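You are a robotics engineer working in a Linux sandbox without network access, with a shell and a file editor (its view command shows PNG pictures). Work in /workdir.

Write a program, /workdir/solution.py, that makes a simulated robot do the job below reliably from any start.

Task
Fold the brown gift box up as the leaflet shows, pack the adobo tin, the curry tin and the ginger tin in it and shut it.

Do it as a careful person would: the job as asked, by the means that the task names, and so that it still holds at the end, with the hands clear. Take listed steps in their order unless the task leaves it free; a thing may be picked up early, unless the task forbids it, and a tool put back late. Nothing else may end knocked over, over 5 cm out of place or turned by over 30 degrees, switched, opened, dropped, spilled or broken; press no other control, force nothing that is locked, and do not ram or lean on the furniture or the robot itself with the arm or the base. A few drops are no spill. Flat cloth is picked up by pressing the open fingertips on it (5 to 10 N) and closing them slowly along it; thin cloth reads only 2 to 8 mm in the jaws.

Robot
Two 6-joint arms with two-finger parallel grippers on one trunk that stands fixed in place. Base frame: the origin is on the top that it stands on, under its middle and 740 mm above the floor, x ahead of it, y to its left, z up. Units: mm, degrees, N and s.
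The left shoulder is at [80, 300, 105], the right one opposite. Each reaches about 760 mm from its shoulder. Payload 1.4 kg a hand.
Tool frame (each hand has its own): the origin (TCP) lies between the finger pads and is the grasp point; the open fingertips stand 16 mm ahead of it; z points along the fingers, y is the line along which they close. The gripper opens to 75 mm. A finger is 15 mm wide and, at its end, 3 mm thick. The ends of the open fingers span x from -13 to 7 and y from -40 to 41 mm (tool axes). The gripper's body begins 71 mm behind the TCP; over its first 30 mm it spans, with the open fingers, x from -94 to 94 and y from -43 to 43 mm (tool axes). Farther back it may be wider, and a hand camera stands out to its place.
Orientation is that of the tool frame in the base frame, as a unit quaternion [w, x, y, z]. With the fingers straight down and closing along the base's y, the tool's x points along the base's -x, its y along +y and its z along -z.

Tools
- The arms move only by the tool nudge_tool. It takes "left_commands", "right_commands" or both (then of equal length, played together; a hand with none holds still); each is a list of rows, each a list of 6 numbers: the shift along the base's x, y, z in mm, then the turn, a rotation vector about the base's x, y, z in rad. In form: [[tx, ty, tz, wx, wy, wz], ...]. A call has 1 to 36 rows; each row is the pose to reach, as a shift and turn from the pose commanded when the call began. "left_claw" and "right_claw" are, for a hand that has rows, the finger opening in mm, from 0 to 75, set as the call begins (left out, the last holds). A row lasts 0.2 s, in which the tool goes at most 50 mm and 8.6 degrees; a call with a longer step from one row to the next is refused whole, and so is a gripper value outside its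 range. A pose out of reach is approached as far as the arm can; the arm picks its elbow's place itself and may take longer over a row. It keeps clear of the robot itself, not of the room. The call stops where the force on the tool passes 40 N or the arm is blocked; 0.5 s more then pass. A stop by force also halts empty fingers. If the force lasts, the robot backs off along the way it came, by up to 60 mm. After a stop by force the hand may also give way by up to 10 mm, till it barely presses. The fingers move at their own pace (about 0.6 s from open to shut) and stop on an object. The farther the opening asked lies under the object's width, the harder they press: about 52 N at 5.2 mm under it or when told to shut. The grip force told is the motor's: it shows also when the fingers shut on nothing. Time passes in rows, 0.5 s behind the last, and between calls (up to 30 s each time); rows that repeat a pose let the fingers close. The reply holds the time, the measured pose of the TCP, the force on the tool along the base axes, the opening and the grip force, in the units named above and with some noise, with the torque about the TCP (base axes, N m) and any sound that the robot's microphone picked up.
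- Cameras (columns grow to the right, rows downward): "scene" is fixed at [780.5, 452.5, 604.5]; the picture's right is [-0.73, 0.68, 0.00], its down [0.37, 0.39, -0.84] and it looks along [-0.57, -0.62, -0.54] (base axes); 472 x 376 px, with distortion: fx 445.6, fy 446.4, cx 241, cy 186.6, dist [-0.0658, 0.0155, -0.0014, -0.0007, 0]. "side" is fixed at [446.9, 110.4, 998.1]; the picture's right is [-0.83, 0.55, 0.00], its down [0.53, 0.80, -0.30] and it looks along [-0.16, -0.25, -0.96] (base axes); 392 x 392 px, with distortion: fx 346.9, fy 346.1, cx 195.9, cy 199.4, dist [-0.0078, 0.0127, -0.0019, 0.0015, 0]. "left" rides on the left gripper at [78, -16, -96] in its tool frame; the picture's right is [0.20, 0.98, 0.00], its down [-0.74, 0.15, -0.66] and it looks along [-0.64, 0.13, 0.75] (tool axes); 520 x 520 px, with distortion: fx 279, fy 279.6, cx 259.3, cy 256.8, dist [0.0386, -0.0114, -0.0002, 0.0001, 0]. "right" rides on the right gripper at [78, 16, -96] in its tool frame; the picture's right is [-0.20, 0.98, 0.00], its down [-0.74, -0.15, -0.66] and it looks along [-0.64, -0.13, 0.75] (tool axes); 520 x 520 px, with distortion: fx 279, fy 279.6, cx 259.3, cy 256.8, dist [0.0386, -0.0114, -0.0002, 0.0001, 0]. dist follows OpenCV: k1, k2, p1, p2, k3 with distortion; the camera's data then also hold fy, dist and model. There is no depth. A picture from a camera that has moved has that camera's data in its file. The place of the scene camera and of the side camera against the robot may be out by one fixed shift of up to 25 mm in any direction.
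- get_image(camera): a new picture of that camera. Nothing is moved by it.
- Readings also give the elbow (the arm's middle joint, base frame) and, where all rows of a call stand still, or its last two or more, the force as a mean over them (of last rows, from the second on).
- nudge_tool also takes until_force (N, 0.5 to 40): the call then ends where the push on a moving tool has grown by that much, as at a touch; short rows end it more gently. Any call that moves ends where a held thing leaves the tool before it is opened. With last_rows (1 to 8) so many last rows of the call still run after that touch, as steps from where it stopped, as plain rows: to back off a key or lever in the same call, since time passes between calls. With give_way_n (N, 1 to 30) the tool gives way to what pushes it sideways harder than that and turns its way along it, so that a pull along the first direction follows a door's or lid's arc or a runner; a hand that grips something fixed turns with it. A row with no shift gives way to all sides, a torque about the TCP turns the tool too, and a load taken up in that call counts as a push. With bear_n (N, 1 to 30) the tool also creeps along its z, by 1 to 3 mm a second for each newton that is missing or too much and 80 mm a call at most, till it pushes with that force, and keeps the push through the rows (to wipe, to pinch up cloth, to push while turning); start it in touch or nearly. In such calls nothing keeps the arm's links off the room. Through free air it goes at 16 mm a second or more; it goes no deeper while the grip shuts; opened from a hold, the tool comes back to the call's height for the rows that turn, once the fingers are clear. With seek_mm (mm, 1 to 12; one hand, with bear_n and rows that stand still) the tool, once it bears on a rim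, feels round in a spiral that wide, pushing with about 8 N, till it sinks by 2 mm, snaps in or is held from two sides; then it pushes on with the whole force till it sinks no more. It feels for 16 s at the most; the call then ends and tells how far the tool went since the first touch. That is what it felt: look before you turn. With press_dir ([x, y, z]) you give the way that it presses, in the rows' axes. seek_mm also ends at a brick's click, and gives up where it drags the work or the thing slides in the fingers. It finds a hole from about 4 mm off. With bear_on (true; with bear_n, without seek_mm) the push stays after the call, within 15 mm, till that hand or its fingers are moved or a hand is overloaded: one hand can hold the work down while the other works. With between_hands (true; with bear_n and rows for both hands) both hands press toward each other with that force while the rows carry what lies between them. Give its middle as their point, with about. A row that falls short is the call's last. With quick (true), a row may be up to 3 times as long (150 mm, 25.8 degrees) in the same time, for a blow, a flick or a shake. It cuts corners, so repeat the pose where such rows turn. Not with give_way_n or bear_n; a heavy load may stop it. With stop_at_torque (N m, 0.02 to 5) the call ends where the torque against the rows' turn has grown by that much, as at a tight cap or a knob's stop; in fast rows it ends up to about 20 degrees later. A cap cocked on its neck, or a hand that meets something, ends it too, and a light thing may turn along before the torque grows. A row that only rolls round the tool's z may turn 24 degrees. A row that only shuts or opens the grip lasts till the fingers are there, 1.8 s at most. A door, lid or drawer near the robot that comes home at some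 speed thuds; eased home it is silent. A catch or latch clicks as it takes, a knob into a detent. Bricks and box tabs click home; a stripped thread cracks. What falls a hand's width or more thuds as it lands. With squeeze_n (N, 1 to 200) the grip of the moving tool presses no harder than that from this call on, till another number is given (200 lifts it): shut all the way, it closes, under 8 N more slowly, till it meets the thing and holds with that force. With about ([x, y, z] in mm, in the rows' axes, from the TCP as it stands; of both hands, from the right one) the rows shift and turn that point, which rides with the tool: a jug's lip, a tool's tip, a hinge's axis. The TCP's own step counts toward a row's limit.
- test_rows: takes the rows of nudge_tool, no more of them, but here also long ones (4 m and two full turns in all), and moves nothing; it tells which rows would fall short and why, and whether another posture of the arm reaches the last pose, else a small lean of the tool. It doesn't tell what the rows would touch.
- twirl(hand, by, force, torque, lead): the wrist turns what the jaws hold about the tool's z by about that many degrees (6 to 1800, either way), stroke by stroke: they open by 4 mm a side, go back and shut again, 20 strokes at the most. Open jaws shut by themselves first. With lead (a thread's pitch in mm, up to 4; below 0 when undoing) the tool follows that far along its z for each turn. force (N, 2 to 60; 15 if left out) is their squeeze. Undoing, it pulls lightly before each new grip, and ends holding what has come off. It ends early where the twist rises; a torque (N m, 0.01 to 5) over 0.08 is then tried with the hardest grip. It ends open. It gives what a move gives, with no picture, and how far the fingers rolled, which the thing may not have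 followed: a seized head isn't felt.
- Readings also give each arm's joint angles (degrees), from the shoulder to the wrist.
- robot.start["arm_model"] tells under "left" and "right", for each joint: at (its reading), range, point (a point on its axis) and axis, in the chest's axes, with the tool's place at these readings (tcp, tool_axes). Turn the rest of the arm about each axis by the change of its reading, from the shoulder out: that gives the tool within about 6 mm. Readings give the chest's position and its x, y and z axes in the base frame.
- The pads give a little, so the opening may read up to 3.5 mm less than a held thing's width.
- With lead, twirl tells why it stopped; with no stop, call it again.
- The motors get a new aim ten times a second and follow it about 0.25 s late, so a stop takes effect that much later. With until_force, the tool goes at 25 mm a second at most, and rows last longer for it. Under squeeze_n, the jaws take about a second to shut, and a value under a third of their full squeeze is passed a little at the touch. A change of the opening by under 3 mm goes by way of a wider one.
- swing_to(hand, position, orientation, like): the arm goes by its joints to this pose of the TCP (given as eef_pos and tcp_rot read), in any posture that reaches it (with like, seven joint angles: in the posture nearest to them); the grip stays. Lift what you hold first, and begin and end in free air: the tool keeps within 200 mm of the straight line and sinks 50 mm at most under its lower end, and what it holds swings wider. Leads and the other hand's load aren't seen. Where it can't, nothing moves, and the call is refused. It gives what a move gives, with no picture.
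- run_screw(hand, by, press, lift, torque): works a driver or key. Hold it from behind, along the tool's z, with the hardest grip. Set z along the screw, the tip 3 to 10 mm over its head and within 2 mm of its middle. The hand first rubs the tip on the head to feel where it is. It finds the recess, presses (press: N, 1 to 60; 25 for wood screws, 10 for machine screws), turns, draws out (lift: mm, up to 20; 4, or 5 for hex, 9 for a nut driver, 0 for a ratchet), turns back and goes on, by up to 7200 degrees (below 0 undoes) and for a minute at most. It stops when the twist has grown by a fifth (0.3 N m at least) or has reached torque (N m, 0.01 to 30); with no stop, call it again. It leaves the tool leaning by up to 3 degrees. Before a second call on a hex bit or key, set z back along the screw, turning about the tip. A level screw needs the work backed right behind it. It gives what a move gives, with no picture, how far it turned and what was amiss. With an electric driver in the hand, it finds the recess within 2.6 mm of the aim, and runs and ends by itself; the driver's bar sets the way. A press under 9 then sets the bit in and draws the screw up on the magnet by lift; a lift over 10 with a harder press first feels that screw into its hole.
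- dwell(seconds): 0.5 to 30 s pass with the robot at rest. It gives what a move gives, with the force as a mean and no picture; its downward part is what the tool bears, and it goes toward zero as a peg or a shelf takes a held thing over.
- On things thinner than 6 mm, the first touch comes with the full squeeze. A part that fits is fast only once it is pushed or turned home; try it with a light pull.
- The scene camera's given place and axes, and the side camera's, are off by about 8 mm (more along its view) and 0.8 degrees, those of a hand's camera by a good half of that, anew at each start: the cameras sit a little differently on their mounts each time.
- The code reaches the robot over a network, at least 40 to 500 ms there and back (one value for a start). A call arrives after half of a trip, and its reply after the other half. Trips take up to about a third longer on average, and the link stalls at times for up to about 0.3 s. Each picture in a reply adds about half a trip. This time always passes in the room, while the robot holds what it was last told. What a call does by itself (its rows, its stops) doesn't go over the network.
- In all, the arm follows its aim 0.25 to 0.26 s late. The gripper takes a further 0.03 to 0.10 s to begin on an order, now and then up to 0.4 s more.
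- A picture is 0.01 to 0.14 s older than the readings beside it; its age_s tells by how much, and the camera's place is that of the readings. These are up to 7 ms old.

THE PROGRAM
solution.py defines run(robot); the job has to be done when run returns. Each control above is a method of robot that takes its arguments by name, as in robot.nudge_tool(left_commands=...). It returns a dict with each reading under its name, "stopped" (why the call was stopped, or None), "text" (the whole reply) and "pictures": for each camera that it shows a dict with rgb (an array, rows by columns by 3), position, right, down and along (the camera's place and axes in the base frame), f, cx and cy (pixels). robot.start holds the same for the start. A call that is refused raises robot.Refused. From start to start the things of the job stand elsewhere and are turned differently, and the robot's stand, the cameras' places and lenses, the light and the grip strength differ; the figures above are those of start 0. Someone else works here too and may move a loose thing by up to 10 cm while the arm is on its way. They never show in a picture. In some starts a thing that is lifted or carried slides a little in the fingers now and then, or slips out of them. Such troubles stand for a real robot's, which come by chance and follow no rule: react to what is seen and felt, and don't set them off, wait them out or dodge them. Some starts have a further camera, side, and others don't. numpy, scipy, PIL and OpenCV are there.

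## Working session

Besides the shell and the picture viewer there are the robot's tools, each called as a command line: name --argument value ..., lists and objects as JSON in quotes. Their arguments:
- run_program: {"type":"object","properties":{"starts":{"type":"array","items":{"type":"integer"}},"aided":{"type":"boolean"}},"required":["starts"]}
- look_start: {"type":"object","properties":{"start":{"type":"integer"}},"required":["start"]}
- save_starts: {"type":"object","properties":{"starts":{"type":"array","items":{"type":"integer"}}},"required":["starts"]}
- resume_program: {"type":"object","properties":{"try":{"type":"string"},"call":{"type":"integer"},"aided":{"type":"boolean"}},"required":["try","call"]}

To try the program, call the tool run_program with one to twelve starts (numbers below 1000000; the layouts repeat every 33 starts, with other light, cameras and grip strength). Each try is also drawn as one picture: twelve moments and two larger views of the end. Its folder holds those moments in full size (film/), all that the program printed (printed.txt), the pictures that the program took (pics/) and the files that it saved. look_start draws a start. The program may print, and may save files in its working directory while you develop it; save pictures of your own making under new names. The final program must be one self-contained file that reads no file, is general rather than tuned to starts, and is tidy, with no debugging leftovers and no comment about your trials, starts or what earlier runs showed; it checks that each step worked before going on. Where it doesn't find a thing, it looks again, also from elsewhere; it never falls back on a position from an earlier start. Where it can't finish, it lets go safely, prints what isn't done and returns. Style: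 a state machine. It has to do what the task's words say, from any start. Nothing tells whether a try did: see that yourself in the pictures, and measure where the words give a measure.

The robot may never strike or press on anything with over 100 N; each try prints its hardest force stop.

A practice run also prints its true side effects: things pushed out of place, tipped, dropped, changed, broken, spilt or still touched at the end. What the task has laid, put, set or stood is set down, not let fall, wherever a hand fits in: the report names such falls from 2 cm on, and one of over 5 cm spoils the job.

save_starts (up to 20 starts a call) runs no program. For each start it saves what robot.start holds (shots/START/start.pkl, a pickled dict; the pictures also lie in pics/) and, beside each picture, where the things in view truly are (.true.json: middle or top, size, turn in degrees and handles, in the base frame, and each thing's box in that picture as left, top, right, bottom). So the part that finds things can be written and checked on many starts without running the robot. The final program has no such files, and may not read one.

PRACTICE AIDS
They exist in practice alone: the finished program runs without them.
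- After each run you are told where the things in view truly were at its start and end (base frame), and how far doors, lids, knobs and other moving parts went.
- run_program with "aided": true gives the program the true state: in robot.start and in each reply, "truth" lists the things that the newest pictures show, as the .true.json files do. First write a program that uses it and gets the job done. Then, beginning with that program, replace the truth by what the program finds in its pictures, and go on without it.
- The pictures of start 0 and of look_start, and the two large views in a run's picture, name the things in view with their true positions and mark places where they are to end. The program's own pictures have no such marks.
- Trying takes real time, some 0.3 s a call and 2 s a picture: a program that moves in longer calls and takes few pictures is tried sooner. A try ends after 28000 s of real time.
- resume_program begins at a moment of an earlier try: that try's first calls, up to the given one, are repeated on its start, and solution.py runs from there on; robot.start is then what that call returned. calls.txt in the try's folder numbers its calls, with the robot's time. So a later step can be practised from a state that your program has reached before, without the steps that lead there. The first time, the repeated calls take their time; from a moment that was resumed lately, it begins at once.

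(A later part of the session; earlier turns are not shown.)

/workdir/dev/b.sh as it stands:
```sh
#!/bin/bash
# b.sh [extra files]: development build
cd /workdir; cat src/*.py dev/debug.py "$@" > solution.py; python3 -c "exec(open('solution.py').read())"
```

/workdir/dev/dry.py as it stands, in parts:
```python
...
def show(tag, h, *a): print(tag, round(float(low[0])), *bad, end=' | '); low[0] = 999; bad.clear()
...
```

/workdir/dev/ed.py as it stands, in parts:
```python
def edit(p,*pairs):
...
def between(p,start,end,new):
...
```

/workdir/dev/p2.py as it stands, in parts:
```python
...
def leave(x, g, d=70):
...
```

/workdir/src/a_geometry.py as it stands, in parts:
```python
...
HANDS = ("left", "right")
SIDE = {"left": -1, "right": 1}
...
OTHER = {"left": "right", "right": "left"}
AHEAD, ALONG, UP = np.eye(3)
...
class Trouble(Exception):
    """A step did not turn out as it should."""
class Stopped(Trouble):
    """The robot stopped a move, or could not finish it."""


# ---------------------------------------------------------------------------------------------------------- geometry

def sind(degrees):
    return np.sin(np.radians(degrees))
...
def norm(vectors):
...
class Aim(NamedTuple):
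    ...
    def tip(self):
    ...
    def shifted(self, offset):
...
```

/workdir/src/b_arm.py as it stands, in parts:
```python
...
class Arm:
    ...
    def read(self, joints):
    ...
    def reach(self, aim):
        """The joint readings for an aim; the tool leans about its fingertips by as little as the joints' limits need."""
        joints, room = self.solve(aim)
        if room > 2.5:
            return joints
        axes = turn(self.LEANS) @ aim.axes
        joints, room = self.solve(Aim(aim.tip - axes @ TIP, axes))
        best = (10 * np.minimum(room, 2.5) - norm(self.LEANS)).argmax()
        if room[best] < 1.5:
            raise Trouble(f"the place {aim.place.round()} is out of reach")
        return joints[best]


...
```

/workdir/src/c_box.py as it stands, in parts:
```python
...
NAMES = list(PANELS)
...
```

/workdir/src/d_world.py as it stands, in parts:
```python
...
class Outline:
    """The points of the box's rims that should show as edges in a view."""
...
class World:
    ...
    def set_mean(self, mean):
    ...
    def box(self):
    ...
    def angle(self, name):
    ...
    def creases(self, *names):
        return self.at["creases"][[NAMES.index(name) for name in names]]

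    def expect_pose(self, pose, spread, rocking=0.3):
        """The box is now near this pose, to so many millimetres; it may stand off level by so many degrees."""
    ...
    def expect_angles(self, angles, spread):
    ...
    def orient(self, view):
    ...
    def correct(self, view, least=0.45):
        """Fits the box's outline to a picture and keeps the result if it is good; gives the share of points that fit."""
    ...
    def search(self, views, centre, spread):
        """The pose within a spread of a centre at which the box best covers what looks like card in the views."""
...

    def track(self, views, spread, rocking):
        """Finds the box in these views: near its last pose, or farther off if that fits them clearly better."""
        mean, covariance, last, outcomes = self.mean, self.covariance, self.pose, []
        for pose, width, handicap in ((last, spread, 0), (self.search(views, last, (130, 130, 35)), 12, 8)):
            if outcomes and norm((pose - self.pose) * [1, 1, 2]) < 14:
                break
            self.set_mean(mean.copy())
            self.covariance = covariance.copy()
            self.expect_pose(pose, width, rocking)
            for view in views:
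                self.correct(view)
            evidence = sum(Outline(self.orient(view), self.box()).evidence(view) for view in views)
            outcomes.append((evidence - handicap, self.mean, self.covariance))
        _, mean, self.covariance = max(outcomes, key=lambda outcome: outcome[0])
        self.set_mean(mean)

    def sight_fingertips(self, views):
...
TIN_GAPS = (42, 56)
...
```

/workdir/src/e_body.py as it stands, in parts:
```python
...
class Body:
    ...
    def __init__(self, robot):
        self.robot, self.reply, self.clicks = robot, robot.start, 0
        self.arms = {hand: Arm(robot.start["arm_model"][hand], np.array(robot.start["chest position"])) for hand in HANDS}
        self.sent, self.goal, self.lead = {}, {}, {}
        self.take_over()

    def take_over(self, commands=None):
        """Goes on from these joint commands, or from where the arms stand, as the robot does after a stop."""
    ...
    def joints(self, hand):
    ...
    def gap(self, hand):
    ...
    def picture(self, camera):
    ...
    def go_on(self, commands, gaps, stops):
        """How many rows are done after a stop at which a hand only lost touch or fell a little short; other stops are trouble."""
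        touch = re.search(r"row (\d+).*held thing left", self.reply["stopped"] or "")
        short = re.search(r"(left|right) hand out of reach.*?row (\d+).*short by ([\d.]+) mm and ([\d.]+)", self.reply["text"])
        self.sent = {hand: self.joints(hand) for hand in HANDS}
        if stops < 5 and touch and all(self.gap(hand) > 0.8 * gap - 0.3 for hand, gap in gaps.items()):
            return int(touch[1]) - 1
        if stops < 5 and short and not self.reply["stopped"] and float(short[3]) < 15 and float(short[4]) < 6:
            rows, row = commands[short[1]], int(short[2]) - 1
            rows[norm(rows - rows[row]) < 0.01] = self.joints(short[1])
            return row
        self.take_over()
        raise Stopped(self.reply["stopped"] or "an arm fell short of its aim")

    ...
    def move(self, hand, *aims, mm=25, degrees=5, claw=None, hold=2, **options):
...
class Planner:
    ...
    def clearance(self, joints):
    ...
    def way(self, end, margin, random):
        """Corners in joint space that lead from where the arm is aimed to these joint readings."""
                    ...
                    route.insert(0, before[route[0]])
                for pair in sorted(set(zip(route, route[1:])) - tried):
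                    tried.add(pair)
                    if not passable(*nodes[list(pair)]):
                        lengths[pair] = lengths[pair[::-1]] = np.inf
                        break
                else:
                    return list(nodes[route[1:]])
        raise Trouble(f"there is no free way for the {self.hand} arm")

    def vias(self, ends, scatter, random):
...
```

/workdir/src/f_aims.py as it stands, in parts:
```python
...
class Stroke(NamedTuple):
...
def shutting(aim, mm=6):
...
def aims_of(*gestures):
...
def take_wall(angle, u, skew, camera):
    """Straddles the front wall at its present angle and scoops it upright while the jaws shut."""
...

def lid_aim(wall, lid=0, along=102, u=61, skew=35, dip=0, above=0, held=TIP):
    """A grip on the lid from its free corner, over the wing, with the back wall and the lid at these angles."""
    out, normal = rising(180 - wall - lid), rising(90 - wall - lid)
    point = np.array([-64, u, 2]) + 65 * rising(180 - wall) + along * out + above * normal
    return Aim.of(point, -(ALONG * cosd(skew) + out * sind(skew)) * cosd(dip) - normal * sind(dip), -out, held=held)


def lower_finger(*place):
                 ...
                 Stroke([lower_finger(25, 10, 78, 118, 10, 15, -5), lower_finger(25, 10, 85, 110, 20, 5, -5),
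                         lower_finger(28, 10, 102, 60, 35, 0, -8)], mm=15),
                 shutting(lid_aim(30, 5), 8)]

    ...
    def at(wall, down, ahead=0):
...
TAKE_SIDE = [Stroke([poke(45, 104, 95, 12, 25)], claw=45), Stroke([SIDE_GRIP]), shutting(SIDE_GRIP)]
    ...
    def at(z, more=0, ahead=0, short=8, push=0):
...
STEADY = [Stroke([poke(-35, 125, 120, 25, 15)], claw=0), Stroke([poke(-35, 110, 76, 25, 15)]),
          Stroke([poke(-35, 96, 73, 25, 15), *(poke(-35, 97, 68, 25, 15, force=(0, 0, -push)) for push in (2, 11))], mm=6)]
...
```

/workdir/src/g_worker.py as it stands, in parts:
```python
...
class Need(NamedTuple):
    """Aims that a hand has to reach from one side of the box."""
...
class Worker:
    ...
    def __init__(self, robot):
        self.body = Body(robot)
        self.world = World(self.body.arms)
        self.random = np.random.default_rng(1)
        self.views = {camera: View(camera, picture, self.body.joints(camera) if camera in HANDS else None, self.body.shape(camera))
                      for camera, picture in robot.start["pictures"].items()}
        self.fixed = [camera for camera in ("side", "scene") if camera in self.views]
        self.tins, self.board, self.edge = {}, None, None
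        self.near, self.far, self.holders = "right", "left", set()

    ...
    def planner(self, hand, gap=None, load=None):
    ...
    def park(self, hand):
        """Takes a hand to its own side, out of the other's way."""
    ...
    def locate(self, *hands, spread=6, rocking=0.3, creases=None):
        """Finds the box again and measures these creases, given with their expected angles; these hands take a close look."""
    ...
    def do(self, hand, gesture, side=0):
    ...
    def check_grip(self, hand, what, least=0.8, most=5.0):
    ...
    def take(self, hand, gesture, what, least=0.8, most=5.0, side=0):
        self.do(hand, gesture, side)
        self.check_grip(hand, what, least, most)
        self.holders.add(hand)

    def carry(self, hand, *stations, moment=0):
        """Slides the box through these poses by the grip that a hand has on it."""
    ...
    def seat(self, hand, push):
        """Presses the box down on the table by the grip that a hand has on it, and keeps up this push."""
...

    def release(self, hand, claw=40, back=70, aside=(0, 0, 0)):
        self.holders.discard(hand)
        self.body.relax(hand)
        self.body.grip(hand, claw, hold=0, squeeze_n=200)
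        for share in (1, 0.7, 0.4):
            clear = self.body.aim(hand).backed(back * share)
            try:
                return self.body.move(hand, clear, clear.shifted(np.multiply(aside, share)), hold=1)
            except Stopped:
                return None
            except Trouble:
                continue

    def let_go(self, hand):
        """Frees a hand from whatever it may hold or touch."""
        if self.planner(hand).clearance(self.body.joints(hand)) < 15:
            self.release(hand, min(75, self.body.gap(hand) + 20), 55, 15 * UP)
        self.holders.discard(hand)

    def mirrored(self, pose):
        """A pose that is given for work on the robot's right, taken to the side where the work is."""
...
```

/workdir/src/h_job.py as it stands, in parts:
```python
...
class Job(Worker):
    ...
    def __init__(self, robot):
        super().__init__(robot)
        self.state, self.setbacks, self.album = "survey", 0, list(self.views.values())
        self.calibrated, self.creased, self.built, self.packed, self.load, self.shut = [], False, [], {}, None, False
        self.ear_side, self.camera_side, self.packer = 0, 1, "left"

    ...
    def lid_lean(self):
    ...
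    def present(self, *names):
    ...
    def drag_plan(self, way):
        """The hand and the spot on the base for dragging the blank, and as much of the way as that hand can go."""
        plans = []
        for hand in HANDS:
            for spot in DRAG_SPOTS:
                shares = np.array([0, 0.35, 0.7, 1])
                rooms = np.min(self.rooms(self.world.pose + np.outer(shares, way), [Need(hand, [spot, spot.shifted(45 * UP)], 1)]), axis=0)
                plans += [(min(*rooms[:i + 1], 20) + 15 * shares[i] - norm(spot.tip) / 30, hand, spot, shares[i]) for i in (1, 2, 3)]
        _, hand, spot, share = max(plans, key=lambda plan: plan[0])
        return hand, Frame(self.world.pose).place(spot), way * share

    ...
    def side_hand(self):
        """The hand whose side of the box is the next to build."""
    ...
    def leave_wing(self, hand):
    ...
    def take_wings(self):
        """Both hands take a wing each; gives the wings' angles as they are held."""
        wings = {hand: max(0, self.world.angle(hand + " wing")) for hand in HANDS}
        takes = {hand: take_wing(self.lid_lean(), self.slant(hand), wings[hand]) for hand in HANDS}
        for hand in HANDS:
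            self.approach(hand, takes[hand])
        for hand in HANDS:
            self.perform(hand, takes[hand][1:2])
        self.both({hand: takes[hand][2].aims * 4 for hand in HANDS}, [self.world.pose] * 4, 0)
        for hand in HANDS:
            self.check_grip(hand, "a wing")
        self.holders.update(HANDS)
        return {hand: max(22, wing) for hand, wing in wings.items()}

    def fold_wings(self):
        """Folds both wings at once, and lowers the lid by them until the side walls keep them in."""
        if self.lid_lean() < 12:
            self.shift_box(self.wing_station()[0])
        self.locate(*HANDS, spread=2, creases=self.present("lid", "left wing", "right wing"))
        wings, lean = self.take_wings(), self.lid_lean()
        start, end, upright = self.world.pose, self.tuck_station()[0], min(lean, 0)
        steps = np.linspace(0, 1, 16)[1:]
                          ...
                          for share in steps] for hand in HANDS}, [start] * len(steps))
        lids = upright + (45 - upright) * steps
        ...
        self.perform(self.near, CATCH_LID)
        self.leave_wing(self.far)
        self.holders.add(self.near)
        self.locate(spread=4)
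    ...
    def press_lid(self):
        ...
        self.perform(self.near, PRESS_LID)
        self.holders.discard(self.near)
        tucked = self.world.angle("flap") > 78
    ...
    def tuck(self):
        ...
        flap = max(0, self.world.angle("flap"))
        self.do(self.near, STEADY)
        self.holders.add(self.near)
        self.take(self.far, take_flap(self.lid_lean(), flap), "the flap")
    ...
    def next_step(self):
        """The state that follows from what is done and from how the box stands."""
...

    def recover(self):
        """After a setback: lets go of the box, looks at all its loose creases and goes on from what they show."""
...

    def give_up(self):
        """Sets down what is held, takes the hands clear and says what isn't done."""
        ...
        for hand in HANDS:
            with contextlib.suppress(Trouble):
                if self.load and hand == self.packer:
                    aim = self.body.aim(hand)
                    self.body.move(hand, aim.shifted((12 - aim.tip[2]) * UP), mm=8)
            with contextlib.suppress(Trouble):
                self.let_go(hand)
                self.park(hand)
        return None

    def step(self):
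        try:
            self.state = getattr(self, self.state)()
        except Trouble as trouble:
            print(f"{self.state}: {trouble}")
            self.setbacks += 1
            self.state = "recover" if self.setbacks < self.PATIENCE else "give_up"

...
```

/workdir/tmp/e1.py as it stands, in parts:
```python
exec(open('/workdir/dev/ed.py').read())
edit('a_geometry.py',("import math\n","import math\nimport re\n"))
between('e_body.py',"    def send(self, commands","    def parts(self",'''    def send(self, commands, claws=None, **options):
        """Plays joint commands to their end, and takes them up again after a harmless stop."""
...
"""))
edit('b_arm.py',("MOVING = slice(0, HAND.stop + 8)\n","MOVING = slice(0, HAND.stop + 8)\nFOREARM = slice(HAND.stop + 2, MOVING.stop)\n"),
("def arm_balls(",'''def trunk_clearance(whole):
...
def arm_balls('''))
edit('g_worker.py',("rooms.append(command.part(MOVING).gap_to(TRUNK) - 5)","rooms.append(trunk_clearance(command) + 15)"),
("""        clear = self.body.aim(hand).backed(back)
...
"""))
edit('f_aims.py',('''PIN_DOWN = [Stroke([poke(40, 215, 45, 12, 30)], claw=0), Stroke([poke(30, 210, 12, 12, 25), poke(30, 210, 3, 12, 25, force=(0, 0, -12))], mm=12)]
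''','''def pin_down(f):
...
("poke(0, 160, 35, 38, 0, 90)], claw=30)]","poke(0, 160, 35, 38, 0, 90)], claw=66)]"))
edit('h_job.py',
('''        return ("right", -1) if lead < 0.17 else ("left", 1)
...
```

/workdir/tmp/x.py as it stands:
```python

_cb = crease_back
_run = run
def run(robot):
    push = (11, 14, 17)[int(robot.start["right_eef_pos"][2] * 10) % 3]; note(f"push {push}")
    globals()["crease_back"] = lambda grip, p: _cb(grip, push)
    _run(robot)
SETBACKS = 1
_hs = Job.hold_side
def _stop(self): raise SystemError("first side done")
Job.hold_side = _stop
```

```bash
cd /workdir; export OMP_NUM_THREADS=1; python3 - <<'E'
exec(open('dev/ed.py').read())
edit('f_aims.py',('along=102, u=61, skew=35','along=100, u=66, skew=30'),
 ('lower_finger(28, 10, 102, 60, 35, 0, -8)], mm=15),\n                 shutting(lid_aim(30, 5), 8)]','lower_finger(30, 12, 100, 65, 30, 0, -8)], mm=15),\n                 shutting(lid_aim(33, 6), 8)]'))
edit('a_geometry.py',('''    """The robot stopped a move, or could not finish it."""
''','''    """The robot stopped a move, or could not finish it."""


class Cramped(Trouble):
    """An arm cannot get to where it should."""
'''))
edit('b_arm.py',('raise Trouble(f"the place','raise Cramped(f"the place'))
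edit('e_body.py',('''        raise Trouble(f"there is no free way for the {self.hand} arm")
''','''        if margin > 8:
            return self.way(end, margin / 2, random)
        raise Cramped(f"there is no free way for the {self.hand} arm")
'''),
('''        """How many rows are done after a stop at which a hand only lost touch or fell a little short; other stops are trouble."""
''','''        """How many rows are done after a stop at which a hand only lost touch, fell a little short or was strained too far."""
        strain = re.search(r"row (\\d+) \\((left|right) hand\\): the arm was blocked", self.reply["stopped"] or "")
'''),
('''        self.take_over()
        raise Stopped(self.reply''','''        if stops < 4 and strain and norm(self.goal[strain[2]][6:9]) > 6:
            rows, row = commands[strain[2]], int(strain[1]) - 1
            rows[row:] += 0.15 * (self.joints(strain[2]) - rows[row])
            return row
        self.take_over()
        raise Stopped(self.reply'''))
edit('d_world.py',('''    def track(self, views, spread, rocking):
        """Finds the box in these views: near its last pose, or farther off if that fits them clearly better."""
        mean, covariance, last, outcomes = self.mean, self.covariance, self.pose, []
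        for pose, width, handicap in ((last, spread, 0), (self.search(views, last, (130, 130, 35)), 12, 8)):
            if outcomes and norm((pose - self.pose) * [1, 1, 2]) < 14:
                break
            self.set_mean(mean.copy())
            self.covariance = covariance.copy()
            self.expect_pose(pose, width, rocking)
            for view in views:
                self.correct(view)
            evidence = sum(Outline(self.orient(view), self.box()).evidence(view) for view in views)
            outcomes.append((evidence - handicap, self.mean, self.covariance))
        _, mean, self.covariance = max(outcomes, key=lambda outcome: outcome[0])
        self.set_mean(mean)
''','''    def track(self, views, spread, rocking, shapes=()):
        """Finds the box in these views: near its last pose and shape, or farther off or in another shape if that fits clearly better."""
        mean, covariance, last, outcomes = self.mean, self.covariance, self.pose, []

        def suppose(shape):
            self.set_mean(mean.copy())
            self.covariance = covariance.copy()
            self.expect_angles(shape, 8)

        def judge(pose, width, handicap):
            self.expect_pose(pose, width, rocking)
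            for view in views:
                self.correct(view)
            evidence = sum(Outline(self.orient(view), self.box()).evidence(view) for view in views)
            outcomes.append((evidence - handicap, self.mean, self.covariance))

        for shape in ({}, *shapes):
            suppose(shape)
            elsewhere = self.search(views, last, (130, 130, 35))
            judge(last, spread, 3 * bool(shape))
            if norm((elsewhere - self.pose) * [1, 1, 2]) > 14:
                suppose(shape)
                judge(elsewhere, 12, 8)
        _, mean, self.covariance = max(outcomes, key=lambda outcome: outcome[0])
        self.set_mean(mean)
'''),
('''        return self.at["creases"][[NAMES.index(name) for name in names]]''','''        return self.at["creases"][np.array([NAMES.index(name) for name in names], int)]'''))
edit('g_worker.py',('self.holders = "right", "left", set()','self.holders = "right", "left", []'),
('''        self.check_grip(hand, what, least, most)
        self.holders.add(hand)''','''        self.holders.append(hand)
        self.check_grip(hand, what, least, most)'''),
('''    def release(self, hand, claw=40, back=70, aside=(0, 0, 0)):
        self.holders.discard(hand)
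''','''    def leave(self, hand):
        self.holders = [holder for holder in self.holders if holder != hand]

    def release(self, hand, claw=40, back=70, aside=(0, 0, 0)):
        self.leave(hand)
'''),
('''    def let_go(self, hand):
        """Frees a hand from whatever it may hold or touch."""
        if self.planner(hand).clearance(self.body.joints(hand)) < 15:
            self.release(hand, min(75, self.body.gap(hand) + 20), 55, 15 * UP)
        self.holders.discard(hand)
''','''    def let_go(self, hands):
        """Frees hands from whatever they may hold or touch; the one that has held the box longest goes last."""
        for hand in sorted(hands, key=lambda hand: (self.holders + [hand]).index(hand), reverse=True):
            if hand in self.holders or self.planner(hand).clearance(self.body.joints(hand)) < 25:
                self.release(hand, min(75, self.body.gap(hand) + 30), 95 if hand in self.holders else 60, 15 * UP)
'''))
edit('h_job.py',('self.holders.update(HANDS)','self.holders = list(HANDS)'),
('''        self.leave_wing(self.far)
        self.holders.add(self.near)''','''        self.leave_wing(self.far)
        self.holders.append(self.near)'''),
('self.holders.discard(self.near)','self.leave(self.near)'),
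('''        self.do(self.near, STEADY)
        self.holders.add(self.near)''','''        self.do(self.near, STEADY)
        self.holders.append(self.near)'''),
('self.ear_side, self.camera_side, self.packer = 0, 1, "left"','self.ear_side, self.camera_side, self.packer, self.cramped = 0, 1, "left", False'),
('''            self.setbacks += 1
''','''            self.setbacks, self.cramped = self.setbacks + 1, isinstance(trouble, Cramped)
'''))
between('h_job.py','    def recover(self):','    def give_up(self):','''    def shapes(self):
        """Crease angles that the box may have come to in the present stage of the work."""
        if not self.creased:
            return [{"back": back, "front": min(50, self.world.angle("front"))} for back in (0, 30, 55, 80)]
        if len(self.built) < 2:
            names = [f"{self.side_hand()} {panel}" for panel in ("outer", "top", "inner")]
            return [dict(zip(names, angles)) for angles in ((0, 0, 0), (35, 0, 0), (55, 48, 65), (90, 90, 90))]
        return [{"lid": lid, "left wing": wing, "right wing": wing} for lid, wing in ((0, 0), (0, 50), (25, 55), (66, 89), (91, 89))]

    def recover(self):
        """After a setback: lets go of the box, looks at all its loose creases and goes on from what they show."""
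        if not TIN_GAPS[0] < self.body.gap(self.packer) < TIN_GAPS[1]:
            self.load = None
        free = [hand for hand in (self.near, self.far) if not (self.load and hand == self.packer)]
        self.let_go(free)
        if self.calibrated:
            fast = tuple(f"{hand} {panel}" for hand in self.built for panel in ("front ear", "back ear", "outer", "inner"))
            self.world.track([self.body.picture(camera) for camera in self.fixed], 15, 0.3, self.shapes())
            self.locate(*free, spread=8, creases=self.present(*(name for name in NAMES[1:] if not name.endswith(("top", *fast)))))
        movable = self.world.angle("front") > 18 and self.lid_lean() < 12 and not self.load
        return "fetch_box" if self.cramped and movable else self.next_step()

    def fetch_box(self):
        """Slides the box toward where both hands can work on it, by whichever grip can get it farthest."""
        now, grips = self.world.pose, [(SIDE[hand], TAKE_SIDE, 5, 14) for hand in self.built]
        if len(self.built) < 2:
            grips += [(1, take_wall(self.world.angle("front"), u, -0.4 * u, camera), 0.8, 5) for u in (-55, 0, 55) for camera in (1, -1)]
        home = self.mirrored((320, -190, 268) + self.random.normal(size=3) * (15, 20, 4))
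        home, _ = self.station((*home[:2], home[2] if self.creased else now[2]), [], (60, 100, 10))
        poses, plans = now + np.outer([0, 0.35, 0.7, 1], home - now), []
        for hand in HANDS:
            for side, gesture, *gaps in grips:
                taking = np.min(self.rooms(poses[:1], [Need(hand, aims_of(gesture), side)]))
                rooms = np.min(self.rooms(poses, [Need(hand, gesture[-1].aims, side)]), axis=0)
                plans += [(min(taking, *rooms[:i + 1], 20) + 5 * i, hand, side, gesture, gaps, poses[i]) for i in (1, 2, 3)]
        _, hand, side, gesture, gaps, station = max(plans, key=lambda plan: plan[0])
        self.park(OTHER[hand])
        self.take(hand, gesture, "the box", *gaps, side=side)
        self.carry(hand, station)
        self.seat(hand, 3)
        self.release(hand)
        self.locate(hand, spread=12, creases=self.present("front"))
        return self.next_step()

''')
between('h_job.py','''        for hand in HANDS:
            with contextlib.suppress(Trouble):
                if self.load''','    def step(self):','''        with contextlib.suppress(Trouble):
            if self.load:
                aim = self.body.aim(self.packer)
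                self.body.move(self.packer, aim.shifted((12 - aim.tip[2]) * UP), mm=8)
                self.holders.append(self.packer)
        with contextlib.suppress(Trouble):
            self.let_go(HANDS)
        for hand in HANDS:
            with contextlib.suppress(Trouble):
                self.park(hand)
        return None

''')
E
grep -n "holders" src/*.py | grep -v "def " | head -30; cat tmp/dry.py; cat tmp/dryall.sh; python3 tmp/why.py 'lid_station()' 5 16 22 27 | grep best
```

```text
src/g_worker.py:28:        self.near, self.far, self.holders = "right", "left", []
src/g_worker.py:131:            if not self.holders:
src/g_worker.py:149:        self.holders.append(hand)
src/g_worker.py:166:        self.holders = [holder for holder in self.holders if holder != hand]
src/g_worker.py:183:        for hand in sorted(hands, key=lambda hand: (self.holders + [hand]).index(hand), reverse=True):
src/g_worker.py:184:            if hand in self.holders or self.planner(hand).clearance(self.body.joints(hand)) < 25:
src/g_worker.py:185:                self.release(hand, min(75, self.body.gap(hand) + 30), 95 if hand in self.holders else 60, 15 * UP)
src/h_job.py:297:        if OTHER[hand] in self.holders:
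src/h_job.py:470:        self.holders = list(HANDS)
src/h_job.py:494:        self.holders.append(self.near)
src/h_job.py:501:        if self.near not in self.holders:
src/h_job.py:516:        self.holders.append(self.near)
src/h_job.py:519:        self.holders.clear()
src/h_job.py:602:                self.holders.append(self.packer)
__name__='x'; exec(open('tmp/st.py').read())
import traceback
Worker.check_grip=lambda *a,**k:None
Job.locate=lambda self,*h,**k:[self.world.expect_angles(k.get("creases") or {},3)]+[self.inspect(x,self.world.at["pose"]) for x in h]
_st=Job.sink_tabs
def _s(self,hand):
    try: _st(self,hand)
    except Trouble as e:
        if "click" not in str(e): raise
Job.sink_tabs=_s
Worker.look=lambda *a:1
Job.spot_tin=lambda self,views,name,centre,reach: centre
_sn=Worker.station
def _n(self,*a,**k):
    out=_sn(self,*a,**k); ROOMS.append(f"{sys._getframe(1).f_code.co_name[:4]}{out[1]:.0f}"+(str(out[0].round().astype(int)) if os.environ.get('V') else '')); return out
Worker.station=_n
_re=Arm.reach
def _r(self,aim):
    q=_re(self,aim); LEAN[j.state]=max(LEAN.get(j.state,0),int(norm(turn_between(self.true(q).axes,aim.axes)))); return q
Arm.reach=_r
for s in map(int,sys.argv[1:]):
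    j=setup(s); j.camera_side=SIDE[j.near]; j.state='drag_to_edge'; t=time.time(); ROOMS=[]; LEAN={}
    try:
        for h in HANDS: j.park(h)
        while j.state: j.state=getattr(j,j.state)()
        out='ok'
    except Trouble as e: out=f"{j.state} {e} {[f.name for f in traceback.extract_tb(e.__traceback__)[2:6]]}"
    print(s,out,' '.join(r for r in ROOMS if r[:4] not in('turn','ear_') and (os.environ.get('V') or int(r[4:])<12)),{k:v for k,v in LEAN.items() if v>2})
#!/bin/bash
cd /workdir; export OMP_NUM_THREADS=1
python3 tmp/dry.py $(seq 0 2 32) > tmp/d0.txt 2>&1 & python3 tmp/dry.py $(seq 1 2 31) > tmp/d1.txt 2>&1; wait; cat tmp/d0.txt tmp/d1.txt | sort -n
   best [ 355.  205. -108.] floor 109 
   best [ 362.  204. -109.] floor 60 
   best [ 342. -287.  292.] floor 38 l13:120/13/11
   best [ 459. -155.  300.] floor -2 l6:8/119
```

```bash
cd /workdir; export OMP_NUM_THREADS=1; echo "SETBACKS = 4" > tmp/x.py; dev/b.sh tmp/x.py; timeout 300 python3 tmp/dry.py 2 16; (nohup tmp/dryall.sh > tmp/dryall.txt 2>&1 &)
```

```text
2 ok  {}
16 ok  {}
```

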